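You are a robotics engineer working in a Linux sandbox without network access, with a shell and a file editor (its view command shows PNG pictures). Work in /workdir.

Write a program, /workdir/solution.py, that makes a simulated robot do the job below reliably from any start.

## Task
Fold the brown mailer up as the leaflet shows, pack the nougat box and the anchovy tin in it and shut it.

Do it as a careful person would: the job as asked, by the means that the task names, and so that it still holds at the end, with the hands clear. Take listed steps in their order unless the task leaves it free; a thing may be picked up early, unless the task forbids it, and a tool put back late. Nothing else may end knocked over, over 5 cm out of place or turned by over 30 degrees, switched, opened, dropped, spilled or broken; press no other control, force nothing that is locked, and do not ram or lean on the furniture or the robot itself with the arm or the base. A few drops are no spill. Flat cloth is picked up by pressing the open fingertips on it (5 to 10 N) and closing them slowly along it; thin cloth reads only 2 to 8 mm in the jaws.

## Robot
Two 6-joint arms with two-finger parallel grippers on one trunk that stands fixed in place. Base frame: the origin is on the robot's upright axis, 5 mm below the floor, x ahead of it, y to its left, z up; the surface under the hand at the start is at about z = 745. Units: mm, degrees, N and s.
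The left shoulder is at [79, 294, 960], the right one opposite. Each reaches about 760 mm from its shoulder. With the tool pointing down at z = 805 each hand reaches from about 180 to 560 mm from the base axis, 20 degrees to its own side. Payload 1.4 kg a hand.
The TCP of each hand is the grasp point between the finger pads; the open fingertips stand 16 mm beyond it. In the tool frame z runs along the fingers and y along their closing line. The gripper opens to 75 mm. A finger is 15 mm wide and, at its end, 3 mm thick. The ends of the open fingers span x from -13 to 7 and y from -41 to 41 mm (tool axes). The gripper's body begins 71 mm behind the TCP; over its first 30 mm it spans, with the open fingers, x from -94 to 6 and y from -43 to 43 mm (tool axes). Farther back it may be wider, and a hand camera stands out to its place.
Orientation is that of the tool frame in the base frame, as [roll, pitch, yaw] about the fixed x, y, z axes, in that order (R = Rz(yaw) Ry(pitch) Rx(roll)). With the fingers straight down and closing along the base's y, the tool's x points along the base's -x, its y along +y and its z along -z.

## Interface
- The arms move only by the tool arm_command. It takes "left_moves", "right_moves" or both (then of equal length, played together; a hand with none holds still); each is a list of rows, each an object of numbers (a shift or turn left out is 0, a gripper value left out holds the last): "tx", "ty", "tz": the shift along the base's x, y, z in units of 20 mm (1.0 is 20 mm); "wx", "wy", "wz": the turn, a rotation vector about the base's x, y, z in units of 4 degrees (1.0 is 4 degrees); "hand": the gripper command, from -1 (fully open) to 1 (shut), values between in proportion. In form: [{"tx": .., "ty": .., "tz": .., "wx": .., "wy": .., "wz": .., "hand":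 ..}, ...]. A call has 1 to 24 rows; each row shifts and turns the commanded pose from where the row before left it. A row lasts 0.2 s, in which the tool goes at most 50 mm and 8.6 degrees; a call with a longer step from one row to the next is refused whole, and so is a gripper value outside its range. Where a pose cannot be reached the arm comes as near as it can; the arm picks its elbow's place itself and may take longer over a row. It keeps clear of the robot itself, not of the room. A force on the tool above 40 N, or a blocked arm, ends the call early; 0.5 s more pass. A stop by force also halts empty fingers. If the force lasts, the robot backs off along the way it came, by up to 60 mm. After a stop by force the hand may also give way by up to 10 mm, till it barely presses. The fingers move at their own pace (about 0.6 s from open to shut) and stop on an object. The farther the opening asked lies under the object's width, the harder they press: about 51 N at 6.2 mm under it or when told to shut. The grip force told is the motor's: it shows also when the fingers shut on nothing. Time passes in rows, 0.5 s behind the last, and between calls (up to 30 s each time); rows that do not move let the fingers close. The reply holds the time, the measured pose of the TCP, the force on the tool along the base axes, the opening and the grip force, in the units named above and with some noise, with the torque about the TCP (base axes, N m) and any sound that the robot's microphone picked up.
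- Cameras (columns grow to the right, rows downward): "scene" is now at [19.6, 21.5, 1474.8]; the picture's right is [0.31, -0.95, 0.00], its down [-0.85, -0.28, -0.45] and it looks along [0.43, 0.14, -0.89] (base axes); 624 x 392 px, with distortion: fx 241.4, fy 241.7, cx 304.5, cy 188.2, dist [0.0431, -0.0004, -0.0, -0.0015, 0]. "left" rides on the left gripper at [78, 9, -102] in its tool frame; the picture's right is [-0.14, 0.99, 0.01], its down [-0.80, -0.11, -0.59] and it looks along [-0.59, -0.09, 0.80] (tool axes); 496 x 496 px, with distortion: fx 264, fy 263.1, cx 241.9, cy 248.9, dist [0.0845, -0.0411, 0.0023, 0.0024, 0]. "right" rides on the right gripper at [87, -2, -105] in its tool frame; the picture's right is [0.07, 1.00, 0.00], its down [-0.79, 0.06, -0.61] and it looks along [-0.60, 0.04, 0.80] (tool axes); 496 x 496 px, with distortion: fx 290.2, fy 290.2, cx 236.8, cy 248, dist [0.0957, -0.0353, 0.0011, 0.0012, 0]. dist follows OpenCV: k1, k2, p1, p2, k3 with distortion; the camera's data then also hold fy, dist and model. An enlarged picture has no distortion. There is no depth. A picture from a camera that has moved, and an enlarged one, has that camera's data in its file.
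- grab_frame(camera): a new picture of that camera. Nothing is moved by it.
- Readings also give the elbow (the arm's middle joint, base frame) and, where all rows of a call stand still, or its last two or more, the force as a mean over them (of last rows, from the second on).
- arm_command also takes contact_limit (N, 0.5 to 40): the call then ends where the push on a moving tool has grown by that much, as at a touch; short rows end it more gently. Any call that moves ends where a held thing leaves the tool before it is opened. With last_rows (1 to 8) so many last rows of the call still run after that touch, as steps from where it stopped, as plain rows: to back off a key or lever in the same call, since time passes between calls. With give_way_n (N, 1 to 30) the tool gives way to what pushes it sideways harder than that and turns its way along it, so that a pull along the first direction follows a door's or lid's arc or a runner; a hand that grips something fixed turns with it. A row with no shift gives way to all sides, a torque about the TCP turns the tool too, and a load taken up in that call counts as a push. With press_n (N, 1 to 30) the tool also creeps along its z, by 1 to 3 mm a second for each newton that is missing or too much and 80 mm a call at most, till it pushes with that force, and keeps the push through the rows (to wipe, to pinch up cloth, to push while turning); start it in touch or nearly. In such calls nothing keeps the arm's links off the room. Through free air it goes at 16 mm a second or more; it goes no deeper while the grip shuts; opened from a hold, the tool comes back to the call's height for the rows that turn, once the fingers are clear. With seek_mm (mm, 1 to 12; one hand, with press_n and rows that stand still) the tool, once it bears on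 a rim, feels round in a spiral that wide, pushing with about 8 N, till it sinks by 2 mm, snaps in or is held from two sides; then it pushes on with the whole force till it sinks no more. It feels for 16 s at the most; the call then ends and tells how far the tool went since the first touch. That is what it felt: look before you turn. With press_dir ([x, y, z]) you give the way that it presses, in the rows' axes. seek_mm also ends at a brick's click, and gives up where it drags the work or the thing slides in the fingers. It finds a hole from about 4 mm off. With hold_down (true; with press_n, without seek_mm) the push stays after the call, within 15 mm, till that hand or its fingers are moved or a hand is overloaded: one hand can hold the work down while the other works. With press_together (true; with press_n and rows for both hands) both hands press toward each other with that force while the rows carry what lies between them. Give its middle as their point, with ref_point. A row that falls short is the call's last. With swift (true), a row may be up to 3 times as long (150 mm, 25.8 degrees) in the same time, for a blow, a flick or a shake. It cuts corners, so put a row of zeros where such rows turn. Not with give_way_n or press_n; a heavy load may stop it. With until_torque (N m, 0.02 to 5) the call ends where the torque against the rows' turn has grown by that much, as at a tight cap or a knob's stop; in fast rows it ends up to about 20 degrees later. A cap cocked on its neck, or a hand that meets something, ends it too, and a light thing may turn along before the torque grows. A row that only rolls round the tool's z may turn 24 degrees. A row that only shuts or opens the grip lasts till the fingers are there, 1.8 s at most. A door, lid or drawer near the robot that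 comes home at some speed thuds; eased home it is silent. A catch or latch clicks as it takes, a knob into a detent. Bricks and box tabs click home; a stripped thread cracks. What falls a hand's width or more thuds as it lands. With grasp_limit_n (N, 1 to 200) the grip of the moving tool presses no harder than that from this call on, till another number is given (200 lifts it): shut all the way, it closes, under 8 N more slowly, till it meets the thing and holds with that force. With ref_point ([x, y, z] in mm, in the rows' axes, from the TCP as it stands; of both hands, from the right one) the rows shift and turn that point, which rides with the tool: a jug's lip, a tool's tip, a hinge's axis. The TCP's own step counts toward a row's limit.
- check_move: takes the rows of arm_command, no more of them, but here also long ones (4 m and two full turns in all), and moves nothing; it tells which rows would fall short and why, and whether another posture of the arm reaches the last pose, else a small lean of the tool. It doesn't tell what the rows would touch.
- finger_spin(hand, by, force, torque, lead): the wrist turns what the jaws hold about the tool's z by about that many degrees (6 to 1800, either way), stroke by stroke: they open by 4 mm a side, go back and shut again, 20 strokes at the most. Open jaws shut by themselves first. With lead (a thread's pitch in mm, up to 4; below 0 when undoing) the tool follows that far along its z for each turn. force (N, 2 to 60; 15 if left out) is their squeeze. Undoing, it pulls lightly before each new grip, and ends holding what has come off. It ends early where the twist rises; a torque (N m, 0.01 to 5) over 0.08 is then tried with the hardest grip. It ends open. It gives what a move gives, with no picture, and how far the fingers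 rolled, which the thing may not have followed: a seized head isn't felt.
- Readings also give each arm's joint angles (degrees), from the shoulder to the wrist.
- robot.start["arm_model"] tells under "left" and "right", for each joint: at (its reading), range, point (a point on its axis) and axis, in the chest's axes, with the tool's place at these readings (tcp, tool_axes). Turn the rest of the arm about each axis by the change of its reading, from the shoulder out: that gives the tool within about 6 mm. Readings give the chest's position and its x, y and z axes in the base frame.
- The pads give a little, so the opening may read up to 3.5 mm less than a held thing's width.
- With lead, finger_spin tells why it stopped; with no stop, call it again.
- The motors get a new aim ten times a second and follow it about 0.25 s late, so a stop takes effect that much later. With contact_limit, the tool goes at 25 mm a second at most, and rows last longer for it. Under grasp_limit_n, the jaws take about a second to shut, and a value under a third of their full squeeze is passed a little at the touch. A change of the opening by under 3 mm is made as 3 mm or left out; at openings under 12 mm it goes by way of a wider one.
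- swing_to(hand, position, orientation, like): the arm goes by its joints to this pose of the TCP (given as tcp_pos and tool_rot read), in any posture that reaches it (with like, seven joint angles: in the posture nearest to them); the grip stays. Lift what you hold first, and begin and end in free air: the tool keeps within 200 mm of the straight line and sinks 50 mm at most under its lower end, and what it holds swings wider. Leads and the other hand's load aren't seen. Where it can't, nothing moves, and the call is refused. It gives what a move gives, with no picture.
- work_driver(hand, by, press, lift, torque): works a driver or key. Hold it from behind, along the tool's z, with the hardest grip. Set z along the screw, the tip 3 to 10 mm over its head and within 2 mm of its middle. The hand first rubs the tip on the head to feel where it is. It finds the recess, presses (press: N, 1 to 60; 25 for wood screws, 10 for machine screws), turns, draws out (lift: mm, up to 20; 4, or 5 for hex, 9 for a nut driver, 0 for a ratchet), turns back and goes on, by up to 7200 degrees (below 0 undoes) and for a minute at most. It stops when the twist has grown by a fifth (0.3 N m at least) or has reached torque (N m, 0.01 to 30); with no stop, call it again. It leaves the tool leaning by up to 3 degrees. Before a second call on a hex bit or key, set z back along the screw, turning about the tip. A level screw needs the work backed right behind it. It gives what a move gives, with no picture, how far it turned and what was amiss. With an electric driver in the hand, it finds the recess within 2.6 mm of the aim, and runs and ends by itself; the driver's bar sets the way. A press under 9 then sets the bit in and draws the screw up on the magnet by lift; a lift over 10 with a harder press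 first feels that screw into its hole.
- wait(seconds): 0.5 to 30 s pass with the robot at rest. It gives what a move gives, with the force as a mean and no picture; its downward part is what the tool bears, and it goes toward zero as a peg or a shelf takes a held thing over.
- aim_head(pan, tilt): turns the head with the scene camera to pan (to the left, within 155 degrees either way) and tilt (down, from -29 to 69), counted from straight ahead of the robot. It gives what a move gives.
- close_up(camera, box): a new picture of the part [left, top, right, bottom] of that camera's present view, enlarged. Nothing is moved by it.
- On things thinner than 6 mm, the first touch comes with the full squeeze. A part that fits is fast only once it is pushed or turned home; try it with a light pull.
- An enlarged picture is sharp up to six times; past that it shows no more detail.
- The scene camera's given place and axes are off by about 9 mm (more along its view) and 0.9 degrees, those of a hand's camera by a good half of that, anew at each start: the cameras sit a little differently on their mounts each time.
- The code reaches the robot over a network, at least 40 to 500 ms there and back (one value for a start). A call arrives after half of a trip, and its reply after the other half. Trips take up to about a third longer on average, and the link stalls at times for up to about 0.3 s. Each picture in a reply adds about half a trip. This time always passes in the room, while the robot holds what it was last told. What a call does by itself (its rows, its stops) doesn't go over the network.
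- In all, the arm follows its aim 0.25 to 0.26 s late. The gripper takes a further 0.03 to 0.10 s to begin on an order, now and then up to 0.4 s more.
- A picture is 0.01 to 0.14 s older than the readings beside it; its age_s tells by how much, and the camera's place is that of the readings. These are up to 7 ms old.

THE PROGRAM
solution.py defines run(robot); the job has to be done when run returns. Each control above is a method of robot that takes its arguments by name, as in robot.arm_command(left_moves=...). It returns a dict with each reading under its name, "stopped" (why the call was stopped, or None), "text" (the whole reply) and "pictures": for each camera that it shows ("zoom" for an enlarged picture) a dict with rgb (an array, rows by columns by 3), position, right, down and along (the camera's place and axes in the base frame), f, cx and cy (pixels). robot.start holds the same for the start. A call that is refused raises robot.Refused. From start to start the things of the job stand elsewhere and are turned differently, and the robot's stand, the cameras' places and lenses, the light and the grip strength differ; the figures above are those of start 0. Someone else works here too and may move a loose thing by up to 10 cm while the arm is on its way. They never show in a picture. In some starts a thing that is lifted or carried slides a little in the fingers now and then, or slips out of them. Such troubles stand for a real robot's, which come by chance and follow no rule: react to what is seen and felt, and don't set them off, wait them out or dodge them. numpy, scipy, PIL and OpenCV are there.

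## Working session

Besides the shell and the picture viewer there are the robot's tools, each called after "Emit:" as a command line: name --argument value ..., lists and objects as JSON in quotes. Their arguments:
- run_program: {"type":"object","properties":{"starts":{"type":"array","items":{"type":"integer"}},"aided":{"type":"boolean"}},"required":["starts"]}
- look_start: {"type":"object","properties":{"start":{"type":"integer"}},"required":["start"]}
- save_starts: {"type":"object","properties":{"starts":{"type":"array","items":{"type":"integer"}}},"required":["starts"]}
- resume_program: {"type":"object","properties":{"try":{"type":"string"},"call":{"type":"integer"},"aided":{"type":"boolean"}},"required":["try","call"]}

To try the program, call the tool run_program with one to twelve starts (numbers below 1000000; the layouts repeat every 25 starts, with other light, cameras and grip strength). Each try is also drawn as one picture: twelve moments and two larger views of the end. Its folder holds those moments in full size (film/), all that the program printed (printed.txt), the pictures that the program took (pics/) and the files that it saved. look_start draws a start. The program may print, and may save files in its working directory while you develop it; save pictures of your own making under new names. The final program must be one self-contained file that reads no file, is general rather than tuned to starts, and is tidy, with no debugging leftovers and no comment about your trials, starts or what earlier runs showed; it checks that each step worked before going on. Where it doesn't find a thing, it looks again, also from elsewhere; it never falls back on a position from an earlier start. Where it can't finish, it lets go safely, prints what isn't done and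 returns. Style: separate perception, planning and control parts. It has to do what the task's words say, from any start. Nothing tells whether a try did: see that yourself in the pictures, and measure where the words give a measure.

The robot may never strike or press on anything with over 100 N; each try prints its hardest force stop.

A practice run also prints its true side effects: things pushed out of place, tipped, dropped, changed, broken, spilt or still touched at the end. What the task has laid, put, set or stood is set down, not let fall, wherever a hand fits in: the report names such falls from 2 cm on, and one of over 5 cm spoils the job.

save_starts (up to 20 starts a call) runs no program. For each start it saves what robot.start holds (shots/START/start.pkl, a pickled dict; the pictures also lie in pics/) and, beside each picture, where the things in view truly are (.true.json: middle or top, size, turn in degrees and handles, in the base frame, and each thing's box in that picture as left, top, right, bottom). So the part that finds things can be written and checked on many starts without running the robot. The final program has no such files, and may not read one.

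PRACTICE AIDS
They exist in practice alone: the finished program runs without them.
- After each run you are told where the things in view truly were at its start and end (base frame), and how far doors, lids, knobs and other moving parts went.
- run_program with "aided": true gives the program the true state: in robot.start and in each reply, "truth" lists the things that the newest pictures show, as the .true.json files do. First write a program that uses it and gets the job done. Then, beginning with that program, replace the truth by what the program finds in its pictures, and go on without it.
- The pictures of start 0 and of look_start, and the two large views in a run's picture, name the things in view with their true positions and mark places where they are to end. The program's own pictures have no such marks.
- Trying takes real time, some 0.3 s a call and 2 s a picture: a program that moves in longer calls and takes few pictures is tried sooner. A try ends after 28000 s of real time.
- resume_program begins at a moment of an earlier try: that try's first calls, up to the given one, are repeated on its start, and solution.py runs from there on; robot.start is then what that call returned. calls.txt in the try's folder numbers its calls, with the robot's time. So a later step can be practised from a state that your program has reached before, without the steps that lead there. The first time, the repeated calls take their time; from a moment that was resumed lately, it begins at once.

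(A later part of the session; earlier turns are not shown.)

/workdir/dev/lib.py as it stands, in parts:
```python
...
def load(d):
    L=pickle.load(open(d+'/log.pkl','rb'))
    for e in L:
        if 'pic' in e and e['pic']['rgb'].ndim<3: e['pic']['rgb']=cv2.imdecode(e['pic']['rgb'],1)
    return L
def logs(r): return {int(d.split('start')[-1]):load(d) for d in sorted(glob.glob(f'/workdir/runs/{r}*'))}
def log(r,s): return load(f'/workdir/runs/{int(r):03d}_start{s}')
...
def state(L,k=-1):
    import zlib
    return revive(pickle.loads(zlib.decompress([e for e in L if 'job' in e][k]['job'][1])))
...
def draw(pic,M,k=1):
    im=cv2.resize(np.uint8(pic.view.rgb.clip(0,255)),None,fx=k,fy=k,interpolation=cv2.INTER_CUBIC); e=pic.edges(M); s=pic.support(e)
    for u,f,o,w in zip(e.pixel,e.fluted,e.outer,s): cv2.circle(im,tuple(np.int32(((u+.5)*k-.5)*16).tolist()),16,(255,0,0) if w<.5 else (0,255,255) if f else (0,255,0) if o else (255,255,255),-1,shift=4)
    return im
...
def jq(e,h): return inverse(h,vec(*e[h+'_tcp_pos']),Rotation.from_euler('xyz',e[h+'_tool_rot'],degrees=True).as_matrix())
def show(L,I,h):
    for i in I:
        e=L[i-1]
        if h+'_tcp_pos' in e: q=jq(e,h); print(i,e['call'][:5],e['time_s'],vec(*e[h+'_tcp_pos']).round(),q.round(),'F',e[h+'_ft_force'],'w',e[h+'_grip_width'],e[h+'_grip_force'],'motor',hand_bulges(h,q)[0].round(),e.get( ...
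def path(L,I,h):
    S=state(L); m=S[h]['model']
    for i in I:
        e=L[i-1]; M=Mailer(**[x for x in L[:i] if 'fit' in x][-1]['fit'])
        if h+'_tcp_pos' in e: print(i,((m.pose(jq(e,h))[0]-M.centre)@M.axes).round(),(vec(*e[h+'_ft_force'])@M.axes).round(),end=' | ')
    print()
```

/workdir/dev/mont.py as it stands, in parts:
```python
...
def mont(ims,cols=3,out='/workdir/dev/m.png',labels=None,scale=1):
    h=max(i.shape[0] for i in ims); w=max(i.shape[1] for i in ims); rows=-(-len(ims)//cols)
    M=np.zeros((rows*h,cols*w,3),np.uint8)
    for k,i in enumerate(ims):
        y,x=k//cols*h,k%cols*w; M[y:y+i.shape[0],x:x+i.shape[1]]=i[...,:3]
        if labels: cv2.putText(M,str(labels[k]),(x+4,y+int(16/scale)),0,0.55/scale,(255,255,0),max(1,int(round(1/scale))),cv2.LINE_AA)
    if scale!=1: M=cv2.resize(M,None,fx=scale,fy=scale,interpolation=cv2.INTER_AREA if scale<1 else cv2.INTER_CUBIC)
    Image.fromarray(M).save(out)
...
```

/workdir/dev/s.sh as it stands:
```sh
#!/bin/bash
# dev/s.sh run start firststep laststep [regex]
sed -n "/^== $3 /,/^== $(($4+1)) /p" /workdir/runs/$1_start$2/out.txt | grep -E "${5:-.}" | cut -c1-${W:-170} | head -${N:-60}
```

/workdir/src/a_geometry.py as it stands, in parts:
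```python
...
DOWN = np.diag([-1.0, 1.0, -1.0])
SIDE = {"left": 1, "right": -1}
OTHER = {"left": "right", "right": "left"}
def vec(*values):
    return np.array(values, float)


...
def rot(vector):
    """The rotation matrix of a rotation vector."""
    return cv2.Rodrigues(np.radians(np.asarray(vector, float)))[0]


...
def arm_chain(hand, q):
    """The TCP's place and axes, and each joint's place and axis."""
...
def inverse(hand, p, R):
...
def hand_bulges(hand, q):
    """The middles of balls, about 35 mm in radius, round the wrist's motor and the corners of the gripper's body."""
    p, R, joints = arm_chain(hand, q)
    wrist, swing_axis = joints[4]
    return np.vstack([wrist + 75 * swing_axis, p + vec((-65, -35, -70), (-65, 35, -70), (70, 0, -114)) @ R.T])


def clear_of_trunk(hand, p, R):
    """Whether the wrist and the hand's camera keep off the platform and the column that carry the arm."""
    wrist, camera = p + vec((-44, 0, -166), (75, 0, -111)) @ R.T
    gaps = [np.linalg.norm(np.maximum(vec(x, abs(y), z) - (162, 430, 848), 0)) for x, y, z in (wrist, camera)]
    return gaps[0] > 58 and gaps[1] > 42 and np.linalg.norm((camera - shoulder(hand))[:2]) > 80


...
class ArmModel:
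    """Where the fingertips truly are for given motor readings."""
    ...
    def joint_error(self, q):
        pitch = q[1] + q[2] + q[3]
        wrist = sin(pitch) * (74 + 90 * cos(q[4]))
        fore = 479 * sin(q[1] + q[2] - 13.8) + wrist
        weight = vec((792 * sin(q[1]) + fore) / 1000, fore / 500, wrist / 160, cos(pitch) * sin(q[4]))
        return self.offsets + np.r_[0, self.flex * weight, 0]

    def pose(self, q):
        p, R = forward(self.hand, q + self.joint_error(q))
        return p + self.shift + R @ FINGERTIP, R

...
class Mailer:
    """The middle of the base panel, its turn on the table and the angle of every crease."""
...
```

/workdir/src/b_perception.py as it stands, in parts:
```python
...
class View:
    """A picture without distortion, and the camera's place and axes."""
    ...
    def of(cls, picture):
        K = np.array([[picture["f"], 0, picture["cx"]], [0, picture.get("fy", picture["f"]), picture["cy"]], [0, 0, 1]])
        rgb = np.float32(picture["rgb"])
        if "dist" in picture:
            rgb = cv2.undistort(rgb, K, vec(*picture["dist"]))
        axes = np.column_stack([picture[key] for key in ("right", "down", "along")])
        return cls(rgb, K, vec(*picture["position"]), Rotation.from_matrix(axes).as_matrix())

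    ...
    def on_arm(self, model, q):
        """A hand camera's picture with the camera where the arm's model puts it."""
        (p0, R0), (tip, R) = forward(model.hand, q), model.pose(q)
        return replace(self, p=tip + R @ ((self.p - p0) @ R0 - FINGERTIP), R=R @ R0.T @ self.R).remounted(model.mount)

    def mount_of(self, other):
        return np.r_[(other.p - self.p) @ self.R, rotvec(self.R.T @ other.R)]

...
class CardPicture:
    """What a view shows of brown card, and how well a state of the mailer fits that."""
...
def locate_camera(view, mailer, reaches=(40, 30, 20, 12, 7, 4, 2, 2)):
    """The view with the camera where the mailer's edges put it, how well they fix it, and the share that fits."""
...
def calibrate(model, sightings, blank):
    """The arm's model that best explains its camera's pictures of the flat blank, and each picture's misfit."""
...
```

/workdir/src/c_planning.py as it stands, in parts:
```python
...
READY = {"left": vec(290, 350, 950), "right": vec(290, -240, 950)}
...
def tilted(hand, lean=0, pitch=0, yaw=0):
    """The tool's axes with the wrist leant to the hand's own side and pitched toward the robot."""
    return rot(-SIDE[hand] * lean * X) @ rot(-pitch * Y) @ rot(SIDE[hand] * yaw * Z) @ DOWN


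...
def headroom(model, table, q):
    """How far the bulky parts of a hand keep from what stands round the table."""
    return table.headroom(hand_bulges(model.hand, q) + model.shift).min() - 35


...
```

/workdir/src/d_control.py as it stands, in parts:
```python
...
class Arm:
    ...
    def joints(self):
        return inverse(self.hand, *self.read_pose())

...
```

View /workdir/dev/m.png

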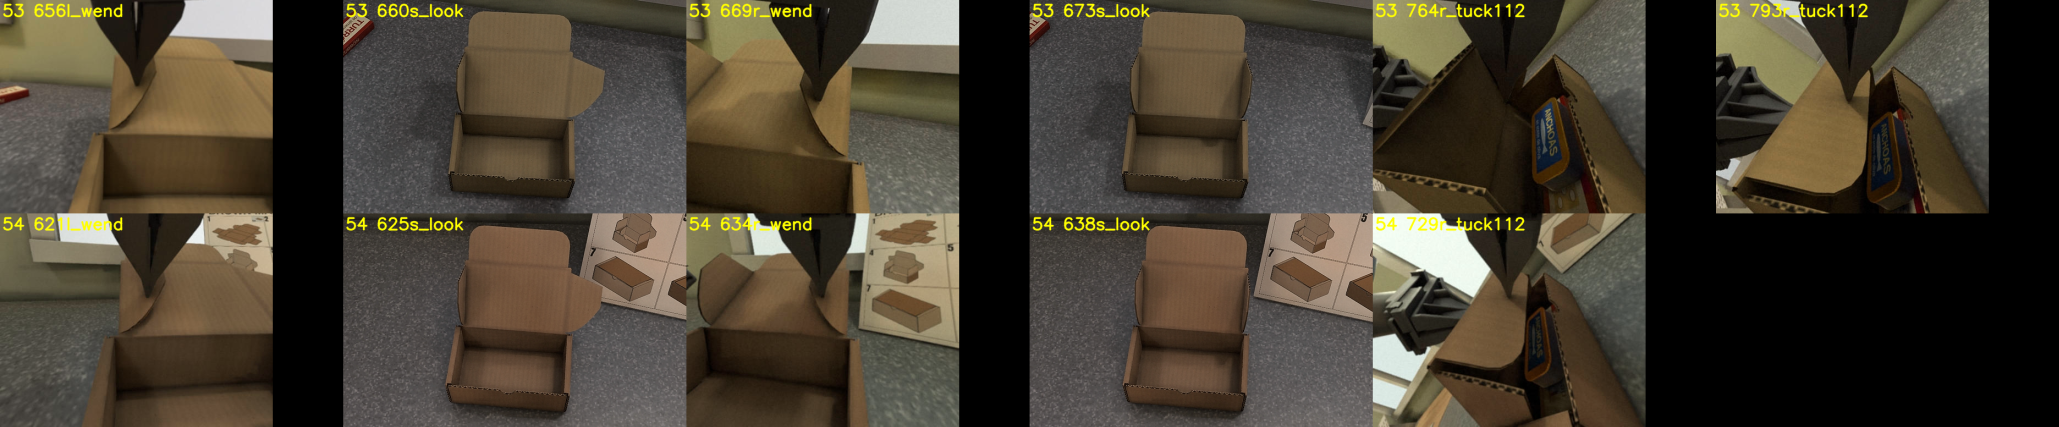

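```bash
cd /workdir && python3 - <<'E'
exec(open('/workdir/dev/lib.py').read())
L=log(68,62); show(L,range(410,414),'right'); show(L,range(411,413),'left'); print([len(L[i]['kw'].get('right_moves',[])) for i in range(409,413)]); path(L,[411,412,423,424,425],'right')
S=state(L); T=S['job']['table']; print('hr',T.headroom(hand_bulges('right',jq(L[411],'right'))+S['right']['model'].shift))
L=log(68,66); show(L,range(437,442),'right'); show(L,range(437,442),'left');path(L,[439,440],'right')
for s,I,h in((52,range(352,358),'right'),(60,(373,374,379,383,384),'left')):
    L=log(68,s); print(s); show(L,I,h); show(L,I,OTHER[h])
E
grep -E "^(412|440) " runs/068_start62/calls.txt | cut -c1-300; grep cal runs/068_start6[26]/out.txt | cut -c1-200
```

```text
410 arm_c 695.9 [ 276. -248.  969.] [ 12.   2. 106.  76.  -2. -15.] F [3.4, 0.8, 1.2] w 0.0 0.1 motor [ 403. -225. 1127.] 
411 arm_c 701.4 [ 267. -131.  782.] [ 17.  17. 146.  12.  21. -97.] F [-0.3, -1.1, 0.7] w 0.0 0.1 motor [ 352. -209.  928.] 
412 arm_c 703.0 [ 267. -122.  754.] [ 20.  25. 146.   5.  20. -99.] F [-0.4, 0.0, -0.2] w 0.0 0.4 motor [ 353. -196.  900.] 
413 arm_c 706.9 [ 267. -122.  754.] [ 19.  25. 146.   5.  21. -99.] F [-1.0, -0.2, -0.1] w 0.0 0.3 motor [ 353. -196.  900.] 
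411 arm_c 701.4 [381.  30. 749.] [-36.  36. 119.  -4.   1.  45.] F [-3.8, 2.3, 29.3] w 0.0 4.2 motor [409.  44. 946.] 
412 arm_c 703.0 [387.  23. 758.] [-36.  35. 119.  -4.   1.  45.] F [-1.3, 1.9, 7.4] w 0.0 4.3 motor [411.  42. 955.] 
[0, 24, 7, 0]
411 [ 125. -123.   32.] [ 1. -0.  1.] | 412 [ 114. -123.    4.] [ 0. -0. -0.] | 423 [ 104. -103.    4.] [ 4. -4.  5.] | 424 [106. -88.   6.] [ 1. -3.  1.] | 425 [109. -78.   9.] [-1. -4.  1.] | 
hr [278.4 160.7 230.2 212.5]
437 arm_c 705.8 [ 282. -239.  970.] [ 11.   3. 105.  75.   2. -12.] F [2.7, 2.0, 1.2] w 0.0 31.1 motor [ 409. -230. 1130.] 
438 arm_c 711.3 [269. -86. 803.] [  25.   15.  144.   11.   23. -103.] F [0.5, -1.1, 3.1] w 0.0 30.8 motor [ 350. -164.  948.] 
439 arm_c 713.7 [274. -66. 752.] [  28.   31.  136.    7.   24. -105.] F [-6.9, -8.9, 12.5] w 0.0 31.2 motor [ 369. -135.  893.] 
440 arm_c 715.0 [294. -58. 757.] [  28.   31.  135.    4.   24. -105.] F [0.3, 0.0, 0.1] w 0.0 30.7 motor [ 379. -133.  901.] 
441 arm_c 718.3 [294. -58. 757.] [  28.   31.  135.    4.   24. -105.] F [1.0, -0.6, 0.0] w 0.0 30.7 motor [ 379. -133.  901.] 
437 arm_c 705.8 [379.  69. 743.] [-32.  33. 128. -13.  -1.  34.] F [-4.4, 5.7, 35.2] w 0.0 18.5 motor [401.  88. 943.] 
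438 arm_c 711.3 [379.  69. 743.] [-32.  33. 128. -13.  -1.  34.] F [-4.7, 6.3, 35.7] w 0.0 17.5 motor [401.  89. 943.] 
439 arm_c 713.7 [379.  69. 743.] [-32.  33. 128. -14.  -1.  34.] F [-5.0, 5.7, 34.6] w 0.0 18.2 motor [401.  89. 942.] 
440 arm_c 715.0 [389.  65. 752.] [-31.  33. 128. -14.  -1.  34.] F [-0.5, 1.3, 6.6] w 0.0 0.1 motor [404.  89. 952.] 
441 arm_c 718.3 [353.  89. 804.] [-31.  16. 136.  -5.  -2.  33.] F [2.3, -1.2, -1.5] w 0.0 0.0 motor [ 372.  112. 1004.] 
439 [ 114. -117.    3.] [ 9. -7. 12.] | 440 [105. -96.   9.] [0. 0. 0.] | 
52
352 arm_c 694.4 [403.  94. 758.] [ 46.  50.  88.  12.  -2. -49.] F [-1.0, -0.4, 25.7] w 0.0 21.2 motor [431.  81. 955.] 
353 arm_c 695.8 [403.  94. 758.] [ 46.  50.  88.  12.  -2. -49.] F [0.1, 0.6, 25.7] w 0.0 21.2 motor [431.  81. 955.] 
355 arm_c 699.4 [403.  93. 758.] [ 46.  50.  88.  12.  -2. -49.] F [-2.0, 0.3, 19.2] w 0.0 21.1 motor [430.  81. 955.] 
356 arm_c 702.9 [403.  93. 758.] [ 46.  50.  88.  12.  -2. -49.] F [-1.3, 1.6, 19.0] w 0.0 21.1 motor [430.  81. 955.] 
357 arm_c 705.0 [415.  97. 779.] [ 46.  49.  87.  13.  -3. -49.] F [0.5, -0.9, -2.1] w 0.0 21.5 motor [434.  82. 976.] 
352 arm_c 694.4 [424. 118. 769.] [ -6.  44. 130. -39. -48.  36.] F [2.6, 16.9, 18.0] w 0.0 17.8 motor [452. 256. 913.] 
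353 arm_c 695.8 [424. 118. 769.] [ -6.  44. 130. -39. -48.  36.] F [3.7, 15.7, 19.7] w 0.0 18.2 motor [452. 256. 913.] 
355 arm_c 699.4 [428. 172. 803.] [  2.  36. 128. -21. -53.  23.] F [-2.8, -1.5, 1.6] w 0.0 18.2 motor [464. 317. 940.] 
356 arm_c 702.9 [434. 372. 926.] [ 25.  22.  96.  50. -39. -20.] F [-1.3, -0.7, -0.9] w 0.0 17.9 motor [ 471.  491. 1087.] 
357 arm_c 705.0 [431. 374. 924.] [ 25.  22.  96.  50. -37. -20.] F [-0.1, 1.3, -1.9] w 0.0 17.7 motor [ 471.  490. 1087.] 
60
373 arm_c 669.6 [395. 130. 765.] [-11.  52.  90.  55. -21.  84.] F [-2.5, 3.3, 1.5] w 0.0 22.9 motor [528. 206. 877.] 
374 arm_c 670.7 [392. 127. 769.] [-12.  52.  88.  58. -20.  85.] F [-3.1, 3.2, 2.3] w 0.0 23.5 motor [529. 197. 878.] 
379 arm_c 676.4 [388. 123. 767.] [-13.  53.  87.  59. -20.  85.] F [-2.3, 2.6, 2.0] w 0.0 23.5 motor [528. 191. 874.] 
383 arm_c 681.6 [392. 161. 758.] [ -5.  39. 117.  22. -24.  82.] F [2.6, -1.0, -2.7] w 0.0 23.8 motor [478. 260. 895.] 
384 arm_c 683.5 [394. 190. 829.] [ -0.  27. 115.  36. -24.  76.] F [-1.0, -1.2, -2.4] w 0.0 23.2 motor [476. 296. 966.] 
373 arm_c 669.6 [393.  61. 760.] [ 45.  42. 108.  -7.  -3. -49.] F [1.5, 3.0, 24.1] w 0.0 24.9 motor [398.  32. 957.] 
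374 arm_c 670.7 [393.  61. 760.] [ 45.  42. 108.  -7.  -3. -49.] F [2.5, 3.1, 24.2] w 0.0 24.4 motor [398.  32. 957.] 
379 arm_c 676.4 [393.  61. 760.] [ 45.  42. 108.  -7.  -3. -49.] F [0.7, 1.5, 24.5] w 0.0 24.4 motor [398.  32. 957.] 
383 arm_c 681.6 [393.  61. 760.] [ 45.  42. 108.  -7.  -3. -49.] F [1.3, 2.4, 23.8] w 0.0 24.1 motor [398.  32. 957.] 
384 arm_c 683.5 [393.  61. 760.] [ 45.  42. 109.  -7.  -3. -49.] F [1.6, 2.4, 25.1] w 0.0 24.3 motor [398.  32. 957.] 
412 703.0 s arm_command
440 753.5 s arm_command
runs/068_start62/out.txt:== 0 find the mailer and calibrate the arms on it #0 t0 cpu0
runs/068_start62/out.txt:cal left [0.6 0.7 0.5 0.5 0.4 0.7 0.5 0.8 0.9 0.4 0.6 0.3] [-0.3 -1.   0.  -3.4  2.1 -4.1] [-10.6 -11.3  -4.6]
runs/068_start62/out.txt:cal right [0.5 0.3 1.2 0.3 0.5 0.6 0.6 0.5 0.8 0.4 0.5 0.5] [-0.4 -0.7 -0.3 -4.   2.1  3.2] [-12.7  -6.8  -2.6]
runs/068_start66/out.txt:== 0 find the mailer and calibrate the arms on it #0 t0 cpu0
runs/068_start66/out.txt:cal left [0.8 0.7 0.6 0.3 0.6 0.8 0.9 0.6 1.2 0.4 0.8 0.4] [ 0.2 -0.3 -0.6 -0.9 -0.4  3.1] [0.8 3.1 2.9]
runs/068_start66/out.txt:cal right [0.6 0.5 0.4 0.3 0.4 0.6 0.6 0.5 0.8 0.4 0.5 0.7] [ 1.  -0.6 -0.4 -3.1 -2.3 -0.8] [-6.6  0.6  1.4]
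```

```bash
cd /workdir && grep -c "leant" runs/06[0-8]*/out.txt | grep -v ":0"; python3 - <<'E'
exec(open('/workdir/dev/lib.py').read())
def rel(L,i,h):
    S=state(L); m=S[h]['model']; e=L[i-1]; M=Mailer(**[x for x in L[:i] if 'fit' in x][-1]['fit']); q=jq(e,h); p,R=m.pose(q)
    _,_,J=arm_chain(h,q+m.joint_error(q))
    f=lambda x:((x-M.centre)@M.axes).round()
    print(i,h,'tip',f(p),'cam',f(p+R@vec(82,0,-120)),'body',f(p+R@vec(-94,43,-87)),f(p+R@vec(-94,-43,-87)),'wrist',f(J[4][0]+m.shift),'j3',f(J[3][0]+m.shift),'elbow',f(J[2][0]+m.shift))
for s,I in((52,(353,355)),(57,(326,)),(60,(340,374,379)),(54,(315,))):
    L=log(68,s); print(s)
    for i in I:
        for h in SIDE: rel(L,i,h)
L=log(68,52); print(L[354]['text'][-400:])
E
dev/s.sh 068 52 4 4; dev/s.sh 068 57 3 3 | tail -8
```

```text
runs/060_start26/out.txt:3
runs/060_start29/out.txt:1
runs/060_start31/out.txt:4
runs/066_start31/out.txt:3
runs/068_start52/out.txt:3
runs/068_start57/out.txt:1
runs/068_start60/out.txt:6
52
353 left tip [-8. 14. 21.] cam [-129.   81.   67.] body [ 45. 136.  43.] [ 48.  91. 116.] wrist [-35. 172. 118.] j3 [-83. 175. 174.] elbow [-167.  181.  412.]
353 right tip [-28. -13.  -8.] cam [-142.  -43.   78.] body [ 35.  -3. 111.] [ 37. -85.  86.] wrist [-39. -69. 171.] j3 [-60. -92. 238.] elbow [-198. -244.  385.]
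355 left tip [-6. 65. 57.] cam [-127.  134.   98.] body [ 49. 186.  81.] [ 48. 141. 154.] wrist [-34. 223. 154.] j3 [-74. 220. 216.] elbow [-196.  210.  436.]
355 right tip [-29. -13.  -8.] cam [-142.  -44.   78.] body [ 35.  -3. 111.] [ 37. -86.  86.] wrist [-40. -69. 171.] j3 [-60. -92. 238.] elbow [-198. -244.  385.]
57
326 left tip [ -4. 259. 176.] cam [-127.  305.  239.] body [ 49. 359. 251.] [ 46. 287. 299.] wrist [-36. 362. 330.] j3 [-46. 357. 403.] elbow [-264.  245.  463.]
326 right tip [-18. -18.  -4.] cam [-134.  -50.   78.] body [ 40.  -7. 117.] [ 45. -89.  92.] wrist [-35. -74. 174.] j3 [-56. -98. 241.] elbow [-189. -242.  400.]
60
340 left tip [ -4. 257. 174.] cam [-127.  303.  237.] body [ 49. 357. 247.] [ 47. 286. 295.] wrist [-35. 361. 327.] j3 [-42. 357. 400.] elbow [-255.  237.  463.]
340 right tip [-31. -19. -10.] cam [-144.  -47.   76.] body [ 33.  -8. 109.] [ 34. -90.  85.] wrist [-42. -72. 170.] j3 [-62. -95. 237.] elbow [-195. -252.  382.]
374 left tip [-68. -28.  12.] cam [-27.  -5. 150.] body [-191.  -22.   68.] [-167.   58.   47.] wrist [-160.   39.  162.] j3 [-155.   58.  233.] elbow [-202. -140.  382.]
374 right tip [  4. -11. -13.] cam [  27. -137.   55.] body [  2.  35. 113.] [83. 35. 86.] wrist [ 62. -51. 160.] j3 [ 89. -79. 224.] elbow [ 206. -206.  407.]
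379 left tip [-65. -32.  10.] cam [-23.  -7. 147.] body [-187.  -24.   66.] [-162.   55.   44.] wrist [-155.   38.  159.] j3 [-150.   58.  230.] elbow [-199. -139.  379.]
379 right tip [  4. -11. -14.] cam [  27. -137.   55.] body [  2.  35. 113.] [83. 35. 86.] wrist [ 62. -51. 160.] j3 [ 89. -79. 223.] elbow [ 206. -206.  407.]
54
315 left tip [ -3. 244.  11.] cam [-103.  201.  108.] body [ 76. 243. 121.] [ 76. 164.  87.] wrist [ 12. 169. 183.] j3 [  2. 170. 256.] elbow [-178.  187.  432.]
315 right tip [-107. -325.  214.] cam [-188. -329.  335.] body [ -15. -277.  301.] [ -10. -363.  301.] wrist [ -62. -322.  396.] j3 [ -61. -322.  470.] elbow [-303. -392.  489.]
.0]
right_grip_width: 0.0
right_grip_force: 21.1
right_joint angles: [45.8, 50.4, 0.0, 88.5, 12.4, 91.7, 48.9]
right_elbow: [216.0, -140.0, 1128.1]
left joints allow a turn about the tool's z of: [140.0, -100.0]
the right forearm leant on something, up to 7 N
chest position: [-0.3, 0.0, 960.1]
chest axes: [[1.0, 0.0, 0.0004], [0.0, 1.0, 0.0001], [-0.0004, -0.0001, 1.0]]
head pan, tilt: [5.0, 62.1]
== 4 raise the back wall #293 t554 cpu15
. stroke 58.2 8.9 #298 t572 l e[-6 6 -3] F[0 0 -24] w53.0 | 438 95 -2 fw=95 t=16
. stroke 53.0 10.5 #304 t588 l e[-4 8 -2] F[0 0 -24] w52.2 | 438 96 -2 t=28
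. stroke 52.0 11.4 #310 t605 l e[-3 8 -2] F[0 0 -24] w50.8 | 438 96 -2 t=47
LOOK #315 t616 q0.98 422 95 -2 (-16 -1 +2 +0) t=26(21)
. lifted #326 t655 l e[2 3 2] F[0 0 0] w40.2 | 438 96 -2 bw=44 fw=88 lfe=-41 rfe=-41 t=-2
. pushed #354 t696 l e[2 11 0] F[-3 -10 -17] w0.0 | 438 95 -2 bw=147 lbe=-28 l=-57 rbe=-28
NOTE 355 ['the right forearm leant on something, up to 7 N'] ['push_back_wall', 'push_round']
NOTE 356 ['the right forearm leant on something, up to 7 N'] ['raise_back_wall', 'push_back_wall']
NOTE 357 ['the right forearm leant on something, up to 7 N'] ['raise_back_wall', 'lift_off']
LOOK #359 t710 q0.93 421 94 -2 (-17 -0 +2 -0) fw=88 bw=84 l=-33(-31) t=1(-3) lbe=-15(-13) rbe=-13
== 5 fold in the ears #360 t716 cpu20
TROUBLE a move was cut short: out of reach
LOOK #226 t405 q0.99 405 75 -4 (+5 -2 -4 +1)
NOTE 228 ["left hand out of reach: row 1 (row 1: the arm would meet the robot's body; short by 4.0 mm and 1.0 degrees)"] ['hold_base', 'press']
TROUBLE a move was cut short: out of reach
LOOK #232 t421 q0.99 406 72 -4 (+6 -1 -4 +1)
. pushed #259 t465 r e[5 -1 2] F[-3 3 -11] w0.0 | 401 72 -5 fw=160 lfe=-75 rfe=-75
LOOK #265 t478 q0.98 407 70 -4 (+6 -1 -4 +1) fw=96 lfe=-43 rfe=-42
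== 4 raise the back wall #266 t480 cpu15
```

```bash
cd /workdir && python3 - <<'E'
exec(open('/workdir/dev/lib.py').read())
L=log(68,57); show(L,range(218,236),'left'); print([(i+1,len(L[i]['kw'].get('left_moves',[]))) for i in range(217,235)]); print(L[221]['kw']['left_moves'][:2]); show(L,[222],'right')
E
grep "cal " runs/068_start57/out.txt
```

```text
218 arm_c 383.7 [340. -10. 830.] [-47.  37.  90.  44.   9.  41.] F [0.1, 0.4, -2.5] w 72.2 0.0 motor [ 396.  -66. 1015.] 
219 arm_c 388.3 [289. 351. 971.] [ 11.  -1. 108.  71.  -0. -11.] F [3.6, 0.1, 1.9] w 72.2 0.1 motor [ 398.  363. 1143.] 
221 arm_c 394.8 [360. 107. 765.] [-18.  29. 139. -21. -25.  31.] F [-0.5, 1.4, 22.6] w 0.0 0.1 motor [403. 188. 945.] 
222 arm_c 395.9 [357. 107. 761.] [-18.  29. 139. -21. -25.  31.] F [1.1, 1.2, 25.6] w 0.0 0.1 motor [402. 188. 941.] 
223 arm_c 399.5 [347. 139. 822.] [-12.  12. 144.  -9. -28.  27.] F [2.3, -1.5, -1.4] w 0.0 0.0 motor [ 387.  229. 1000.] 
224 arm_c 403.5 [297. 345. 972.] [ 10.  -0. 106.  71.  -2. -11.] F [-3.2, -1.3, -2.0] w 0.0 0.1 motor [ 404.  363. 1145.] 
225 swing 404.6 [290. 347. 956.] [ 10.   1. 109.  70.  -1. -11.] F [-0.1, 0.2, 0.0] w 0.0 0.0 motor [ 406.  363. 1124.] 
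227 arm_c 410.9 [364.  98. 765.] [-19.  29. 138. -22. -24.  32.] F [1.1, 0.1, 21.4] w 0.0 0.1 motor [406. 178. 945.] 
228 arm_c 412.1 [360.  97. 761.] [-20.  30. 138. -22. -24.  33.] F [0.8, -0.5, 23.7] w 0.0 0.0 motor [405. 178. 941.] 
229 arm_c 415.9 [347. 133. 819.] [-14.  13. 143.  -9. -27.  27.] F [2.6, -2.1, -1.6] w 0.0 0.1 motor [389. 221. 997.] 
230 arm_c 419.9 [294. 350. 969.] [ 11.  -0. 107.  71.  -1. -11.] F [-2.3, -1.8, -1.6] w 0.0 0.1 motor [ 403.  366. 1141.] 
231 swing 421.0 [290. 349. 957.] [ 10.   1. 109.  70.  -1. -11.] F [-0.3, 0.9, 1.4] w 0.0 0.1 motor [ 406.  364. 1125.] 
233 arm_c 427.3 [365.  93. 765.] [-20.  30. 137. -21. -24.  33.] F [-0.2, 1.1, 21.4] w 0.0 0.1 motor [407. 172. 946.] 
234 arm_c 428.4 [363.  95. 761.] [-20.  30. 137. -21. -24.  33.] F [0.3, 0.2, 24.0] w 0.0 0.1 motor [406. 173. 942.] 
235 arm_c 434.0 [363.  95. 760.] [-20.  30. 137. -21. -24.  33.] F [0.8, -0.6, 24.3] w 0.0 0.0 motor [406. 173. 941.] 
[(218, 8), (219, 19), (220, 0), (221, 24), (222, 1), (223, 14), (224, 16), (225, 0), (226, 0), (227, 24), (228, 1), (229, 15), (230, 16), (231, 0), (232, 0), (233, 24), (234, 1), (235, 0)]
[{'tx': -1.1993690714102314, 'ty': 0.8097072413371051, 'tz': -0.585265332593093, 'wx': 1.1148454342801122, 'wy': 1.1202394335481851, 'wz': -0.04932069751124091, 'hand': 1.0}]
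222 arm_c 395.9 [ 279. -243.  971.] [ 11.   3. 104.  77.   0. -17.] F [3.7, 1.4, 0.7] w 0.0 41.9 motor [ 408. -232. 1129.] 
cal left [1.1 0.7 0.2 0.3 0.4 0.4 0.5 0.2 1.2 0.4 0.6 0.5] [ 0.5 -0.5 -0.1  2.2  0.3 -0. ] [12.5  2.4  6.2]
cal right [0.5 0.6 0.5 0.7 0.6 0.4 0.6 0.9 0.6 0.5 0.6 0.5] [ 0.7 -0.1 -0.8 -4.8 -0.6  5.2] [-10.4   6.1  12.2]
```

```bash
cd /workdir && python3 - <<'E'
exec(open('/workdir/dev/lib.py').read())
L=log(68,57)
for a,b in((226,228),(232,234)):
    p,R=READY['left'].copy(),DOWN
    for e in L[a-1:b]:
        for r in e['kw'].get('left_moves',[]): p=p+20*vec(r['tx'],r['ty'],r['tz']); R=rot(4*vec(r['wx'],r['wy'],r['wz']))@R
        if e['call']=='arm_command': print(p,inverse('left',p,R),p+vec((-44,0,-166),(75,0,-111))@R.T.round(3).tolist(),clear_of_trunk('left',p,R),'out of' in e['text'])
E
```

```text
[299.6 141.3 707.8] [-19.8  35.1 140.4 -12.1 -16.4  30.2] [[315.9 207.9 865.2]
 [208.1 169.  801.6]] True False
[275.1 158.3 695.7] [-19.8  36.6 141.4  -8.5 -13.8  29.4] [[304.3 212.1 856.2]
 [191.4 178.5 798.4]] False True
[299.9 138.5 707.1] [-20.4  35.4 140.  -12.  -16.2  30.8] [[316.6 204.8 864.7]
 [208.6 166.1 801.1]] True False
[275.3 155.8 694.9] [-20.4  36.9 141.   -8.3 -13.6  29.9] [[304.8 209.1 855.5]
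 [191.9 175.8 797.8]] False False
```

```bash
cd /workdir && cat > dev/t9.py <<'E'
exec(open('/workdir/dev/lib.py').read())
r,s,h=sys.argv[1:4]
L=log(r,s); E=[e for e in L if 'pic' in e and e['step']==0 and e['pic']['cam']==h]; F=[e for e in L if 'fit' in e][0]; M=Mailer(**F['fit'])
sg=[(View.of(e['pic']),jq(e['state'],h)) for e in E]; m=ArmModel(h); m,_=calibrate(m,sg[:3],M)
for k in range(4): m,mis=calibrate(m,sg,M); print(mis,m.offsets,m.shift,m.flex,m.mount)
ims=[]
for v,q in sg:
    a=v.on_arm(m,q); loc,inf,sup=locate_camera(a,M); print(q.round(),round(float(sup),2),loc.mount_of(a)); ims.append(draw(CardPicture(a,M),M)[::-1,::-1])
mont(ims,6,scale=.62)
E
python3 dev/t9.py 68 60 right
```

```text
[2.4 1.3 0.6 1.3 1.4 1.1 1.9 1.9 1.9 1.  0.9 0.6] [-1.2  1.4 -1.6  5.4 -1.9  2.8] [  1.5   2.  -13.1] [ 0.2 -0.3  0.5 -0.5] [-3.4 -6.5 18.5  0.7 -0.1 -0.1]
[2.4 1.3 0.6 1.3 1.4 1.1 2.  1.9 1.9 1.  0.9 0.6] [-1.2  1.5 -1.4  5.3 -1.9  2.8] [  1.4   2.1 -12.7] [ 0.2 -0.4  0.5 -0.5] [-3.4 -6.5 18.3  0.7 -0.1 -0.1]
[2.4 1.3 0.6 1.3 1.4 1.1 2.  1.9 1.9 1.  0.9 0.6] [-1.2  1.5 -1.4  5.3 -1.9  2.8] [  1.4   2.1 -12.7] [ 0.2 -0.4  0.5 -0.5] [-3.4 -6.5 18.3  0.7 -0.1 -0.1]
[2.4 1.3 0.6 1.3 1.4 1.1 2.  1.9 1.9 1.  0.9 0.6] [-1.2  1.5 -1.4  5.3 -1.9  2.8] [  1.4   2.1 -12.7] [ 0.2 -0.4  0.5 -0.5] [-3.4 -6.5 18.3  0.7 -0.1 -0.1]
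[ 40.  46.  49.  83.  -0. -40.] 0.71 [-2.8 -3.4 -1.4  0.6  0.2 -0.5]
[ 44.  44.  57.  58.  -0. -46.] 0.87 [-0.4 -2.1 -2.6  0.1  0.1  0.1]
[ 34.  30. 100.  16.  18. -45.] 0.87 [-0.1 -0.1 -0.2  0.1 -0.1  0.3]
[ 24.  23. 129. -28.  35. -53.] 0.88 [ 0.2  0.5  0.8 -0.3 -0.5  0.2]
[ 19.  12. 117.   8.  40. -20.] 0.88 [ 0.2  2.6 -2.8 -0.1 -0.4  0.1]
[ 49.  29.  87.  26.  -7. -52.] 0.93 [ 2.  -0.7 -0.9  0.  -0.4  0.1]
[ 57.  58.  29.  70. -22. -54.] 0.96 [ 2.   0.4  1.9 -0.6  0.4 -0.4]
[ 51.  63.  30.  82. -10. -38.] 0.73 [-0.5  1.   1.9 -0.1  0.3 -0.9]
[ 50.  63.  32.  76.  -1. -14.] 0.77 [-0.1  1.5  2.1 -0.3  0.3 -0.7]
[ 42.  39.  82.  33.  10. -86.] 0.85 [0.3 0.8 0.1 0.3 0.  0.5]
[  37.   32.   93.   31.   18. -115.] 0.92 [ 0.9  1.2 -0.   0.3  0.   0.3]
[  49.   32.   90.   34.   -9. -116.] 0.93 [-1.2 -0.3 -0.   0.2  0.  -0. ]
```

View /workdir/dev/m.png

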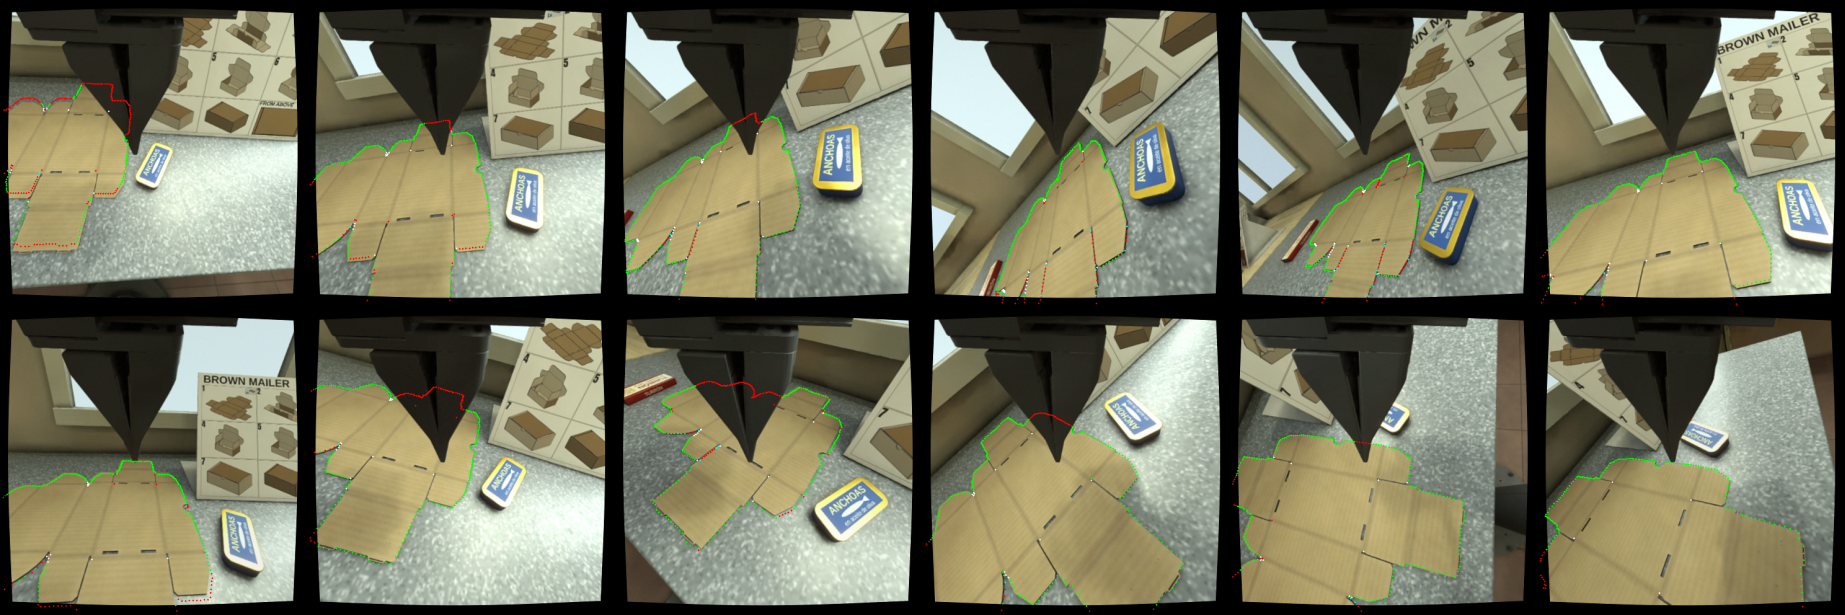

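```bash
cd /workdir && python3 - <<'E'
exec(open('/workdir/dev/lib.py').read())
D={}
for r in('066','068'):
  for s,L in logs(r).items():
    S=state(L); F=[e for e in L if 'fit' in e][0]
    for h in SIDE:
        m=S[h]['model']; E=[e for e in L if 'pic' in e and e['step']==0 and e['pic']['cam']==h]
        print(s,h[0],m.flex,m.mount,round(min(jq(e['state'],h)[2] for e in E)),end=' | ')
        M=Mailer(**F['fit']); m0=replace(m,shift=m.shift+M.centre-state(L,0)['job']['mailer'].centre); fx=[]
        for e in E:
            v,q=View.of(e['pic']),jq(e['state'],h); loc,inf,sup=locate_camera(v.on_arm(m0,q),M); fx.append((dict(vars(v),rgb=None),q,dict(vars(loc),rgb=None),inf,sup,e['state'][h+'_joint angles']))
        D[s,h]=(vars(m0),fx)
    print()
pickle.dump(D,open('/tmp/D.pkl','wb'))
for v,q,loc,inf,sup,ja in D[60,'right'][1][:9:2]: print(q,ja)
E
```

```text
26 l [ 0.7  0.6  0.8 -0.6] [-5.4 -4.7  8.4 -0.1 -0.2 -0.1] 66 | 26 r [ 0.4  0.6  0.6 -0.3] [ 6.7 -0.  10.9  0.1  0.2 -0.1] 30 | 
31 l [ 0.7  0.1  0.9 -0. ] [ 1.5  2.1  3.9  0.3 -0.  -0.2] 91 | 31 r [0.7 0.6 0.6 0.1] [  7.3   1.  -11.4   0.2  -0.1  -0.3] 20 | 
35 l [ 0.8 -0.1  1.   0.1] [-0.2  2.1 -3.2  0.4 -0.2 -0.1] 71 | 35 r [-0.1 -0.6  0.3 -0.3] [-4.9 -1.7 12.1  0.2  0.1  0. ] 23 | 
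38 l [ 0.4  0.4  0.7 -1. ] [ 0.  -3.   5.4 -0.1 -0.  -0.1] 57 | 38 r [ 0.5  0.9  0.6 -0.7] [ 2.8 -1.  -7.5 -0.3 -0.3 -0.2] 31 | 
43 l [0.2 0.2 0.7 0. ] [-1.  -1.8  1.1 -0.   0.1  0.2] 62 | 43 r [ 0.7  0.4  0.8 -0.4] [ 2.  -2.4 -0.4  0.   0.1  0.2] 28 | 
52 l [ 0.1  0.1  0.6 -0.7] [ 2.   0.2 10.1  0.1  0.3  0.1] 69 | 52 r [ 0.9  0.3  0.8 -0.4] [-2.1  1.3 -3.3  0.3 -0.2 -0.1] 32 | 
53 l [ 0.3  0.6  0.5 -0.3] [-4.9 -0.7  9.   0.1 -0.1  0. ] 34 | 53 r [ 0.4  0.3  0.2 -0.3] [-0.8  1.5  6.9  0.3 -0.  -0.1] 62 | 
54 l [ 0.4 -0.   0.7 -1.1] [ 3.9  1.2 16.6  0.3  0.3  0.1] 74 | 54 r [ 0.6  0.8  0.2 -0.6] [-3.6  1.6  3.7 -0.1  0.   0.2] 31 | 
55 l [0.4 0.4 0.7 0.3] [-2.2 -0.3  3.1 -0.2  0.3  0.1] 24 | 55 r [ 0.4  0.5  0.4 -0.1] [-1.6 -3.7 -1.1  0.  -0.5 -0.3] 68 | 
57 l [ 0.5  0.6  0.8 -0.4] [-3.  -2.4  3.2 -0.   0.5  0.6] 29 | 57 r [0.7 0.8 0.4 0.4] [ 1.6 -8.5 -3.1  0.2  0.4  0.1] 56 | 
60 l [ 0.8 -0.3  1.1 -0.1] [ 1.3  4.7  4.4 -0.   0.4  0.2] 72 | 60 r [ 0.2 -0.4  0.5 -0.5] [-3.5 -6.5 18.4  0.7 -0.1 -0.1] 29 | 
62 l [ 0.5  0.5  0.3 -0.6] [-0.6 -0.6  5.6  0.   0.   0.2] 45 | 62 r [ 0.5  0.4  0.4 -0.2] [ 4.2 -4.6  0.8  0.3 -0.3 -0.5] 51 | 
66 l [ 0.5  1.1  0.5 -0.6] [-6.  -0.6 -8.4 -0.1  0.1  0.1] 49 | 66 r [ 0.5  0.6  0.3 -0.5] [ 3.5 -1.9  6.9 -0.1 -0.2 -0.2] 52 | 
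[ 40.3  45.6  48.7  83.   -0.1 -40.1] [40.3, 45.5, 0.0, 48.9, 82.9, 90.1, 40.1]
[ 34.4  30.4  99.9  16.3  17.9 -44.6] [34.4, 30.4, 0.0, 99.9, 16.3, 72.1, 44.6]
[ 18.9  12.3 117.3   7.6  39.9 -20.4] [18.9, 12.4, 0.0, 117.3, 7.5, 50.2, 20.5]
[ 57.   57.9  28.9  70.3 -22.3 -54.2] [57.0, 57.9, 0.0, 28.8, 70.3, 112.3, 54.1]
[ 50.4  63.4  32.   75.7  -1.4 -13.9] [50.4, 63.4, 0.0, 32.0, 75.7, 91.4, 13.9]
```

```bash
cd /workdir && cat > dev/t10.py <<'E'
exec(open('/workdir/dev/lib.py').read())
D=pickle.load(open('/tmp/D.pkl','rb'))
def fit(m,fx,fs,f0,drop=(),loss='soft_l1'):
    spreads=np.repeat([3,20,fs,6,.6],[6,3,4,3,3]); mean=np.r_[np.zeros(9),f0,np.zeros(6)]; slack=np.diag(np.repeat([1.,.2],3)**2)
    F=[(View(**v),q,View(**l),np.linalg.inv(np.linalg.cholesky(np.linalg.inv(i+1e-6*np.eye(6))+slack))) for k,(v,q,l,i,s,_) in enumerate(fx) if s>.45 and k not in drop]
    mo=lambda x:ArmModel(m.hand,*np.split(x*spreads+mean,(6,9,13)))
    def er(x): t=mo(x); return np.concatenate([x]+[w@l.mount_of(v.on_arm(t,q)) for v,q,l,w in F])
    f=least_squares(er,(np.r_[m.offsets,m.shift,m.flex,m.mount]-mean)/spreads,loss=loss,f_scale=2,max_nfev=10)
    return mo(f.x),np.sqrt(np.mean(f.fun[19:].reshape(-1,6)**2,axis=1))
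for k in((60,'right'),(35,'right'),(60,'left'),(54,'left'),(43,'right')):
    m=ArmModel(**D[k][0]); R=tilted(k[1],0,15); P=[vec(430,0,750),vec(482,387*SIDE[k[1]],750)]; Q=[m.joints(p,R) for p in P]
    for a in((1.5,np.zeros(4),(0,)),(.25,vec(.5,.45,.6,-.35)),(.25,vec(.5,.45,.6,-.35),(0,)),(.25,vec(.5,.45,.6,-.35),(6,7,8))):
        n,mis=fit(m,D[k][1],*a); print(k,mis,n.flex,n.mount[:3],*[n.pose(q)[0]-p for q,p in zip(Q,P)])
E
python3 dev/t10.py
```

```text
(60, 'right') [1.6 0.5 1.2 1.2 1.1 1.9 2.1 1.7 1.  0.8 0.7] [ 0.  -0.8 -0.3 -0.5] [-3.1 -7.1 18.9] [-0.6 -0.8  0.7] [-0.6  0.   0.3]
(60, 'right') [2.3 1.3 0.6 1.4 1.4 1.2 1.9 2.  2.  1.  0.9 0.6] [ 0.4  0.3  0.6 -0.4] [-3.4 -6.5 18.1] [ 0.4  0.4 -0. ] [1.  0.5 0.2]
(60, 'right') [1.7 0.6 1.4 1.3 1.2 1.7 1.9 1.7 1.  0.8 0.7] [ 0.4  0.3  0.4 -0.4] [-3.1 -7.  18.9] [ 0.  -0.1  0.9] [ 0.2 -0.   0.8]
(60, 'right') [1.5 0.6 0.3 1.  0.6 0.6 0.6 0.2 0.8] [ 0.6  0.4  0.6 -0.4] [-4.9 -5.8 17.7] [2.1 2.9 0.8] [3.4 8.6 0.9]
(35, 'right') [2.2 0.7 1.1 1.3 1.  1.8 2.4 2.2 1.1 1.  0.6] [-0.1 -1.  -0.7 -0.3] [-4.3 -2.5 12.5] [-0.2 -0.7  0.8] [0.1 0.9 0.2]
(35, 'right') [2.6 1.9 0.8 1.4 1.6 1.  2.  2.3 2.6 1.1 1.1 0.7] [ 0.4  0.3  0.5 -0.3] [-5.  -1.4 11.8] [ 0.6  0.8 -0.4] [1.7 1.1 0.1]
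(35, 'right') [2.4 0.8 1.4 1.4 1.  1.7 2.2 2.2 1.1 1.1 0.6] [ 0.4  0.2  0.3 -0.3] [-4.5 -2.1 12.5] [0.4 0.2 0.7] [1.  0.7 0.6]
(35, 'right') [1.4 0.7 0.4 0.9 0.6 0.6 0.7 0.5 0.9] [ 0.6  0.5  0.6 -0.4] [-6.7 -0.7 11. ] [3.5 4.2 0.7] [ 4.6 11.5  0.7]
(60, 'left') [0.1 0.3 0.7 0.8 0.7 0.3 0.7 0.5 0.7 0.5 0.6] [ 0.9 -0.1  1.1 -0.1] [1.3 4.5 4.6] [-0.6  0.  -0.4] [-0.2  0.1 -0.2]
(60, 'left') [0.6 0.1 0.3 0.7 0.9 0.7 0.3 0.7 0.5 0.7 0.6 0.7] [ 0.5  0.4  0.7 -0.2] [1.5 4.7 4.4] [-0.3 -0.3  0.1] [0.2 0.  0.2]
(60, 'left') [0.2 0.3 0.7 0.8 0.8 0.4 0.8 0.5 0.6 0.5 0.7] [ 0.6  0.4  0.7 -0.2] [1.4 4.5 4.5] [-0.6 -0.4 -0.1] [0.  0.1 0.1]
(60, 'left') [0.7 0.3 0.3 0.7 0.8 0.8 0.6 0.5 0.7] [ 0.6  0.4  0.7 -0.3] [1.1 4.3 4.3] [ 0.1  0.5 -0.3] [ 0.1  0.6 -0. ]
(54, 'left') [0.2 0.3 0.6 1.1 0.6 0.3 0.8 0.5 0.5 0.3 0.6] [ 0.5  0.1  0.6 -1.1] [ 4.   0.9 16.9] [-0.1  0.2 -0.2] [-0.2  0.2  0. ]
(54, 'left') [0.5 0.2 0.2 0.6 1.3 0.6 0.2 0.8 0.7 0.6 0.3 0.5] [ 0.5  0.4  0.6 -0.8] [ 4.   0.9 16.8] [-0.1  0.1 -0.1] [-0.1 -0.2  0.2]
(54, 'left') [0.2 0.2 0.6 1.2 0.6 0.2 0.8 0.7 0.5 0.3 0.5] [ 0.5  0.4  0.6 -0.8] [ 4.   0.7 17.1] [-0.3  0.3 -0.3] [-0.4 -0.   0.2]
(54, 'left') [0.7 0.4 0.2 0.5 1.  0.6 0.5 0.4 0.7] [ 0.5  0.4  0.6 -0.6] [ 4.6  0.8 16.8] [ 0.4  0.1 -0.4] [-0.2 -0.6  0. ]
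(43, 'right') [0.5 0.3 0.3 0.4 0.4 0.6 0.7 0.5 0.4 0.4 0.2] [ 0.8  0.4  0.7 -0.4] [ 1.9 -2.6 -0.3] [ 0.2 -0.   0.2] [0.8 0.4 0.1]
(43, 'right') [1.  0.6 0.3 0.3 0.5 0.5 0.6 0.6 0.5 0.5 0.4 0.3] [ 0.6  0.5  0.6 -0.4] [ 2.  -2.4 -0.4] [-0.  -0.   0.1] [-0.  -0.1  0.1]
(43, 'right') [0.6 0.3 0.3 0.5 0.4 0.6 0.7 0.5 0.4 0.4 0.2] [ 0.6  0.5  0.6 -0.4] [ 2.  -2.7 -0.2] [ 0.  -0.2  0.5] [ 0.5 -0.1  0.3]
(43, 'right') [1.  0.6 0.3 0.3 0.4 0.4 0.4 0.3 0.3] [ 0.5  0.5  0.6 -0.4] [ 1.8 -2.4 -0.4] [0.2 0.3 0.5] [0.3 0.7 0.2]
```

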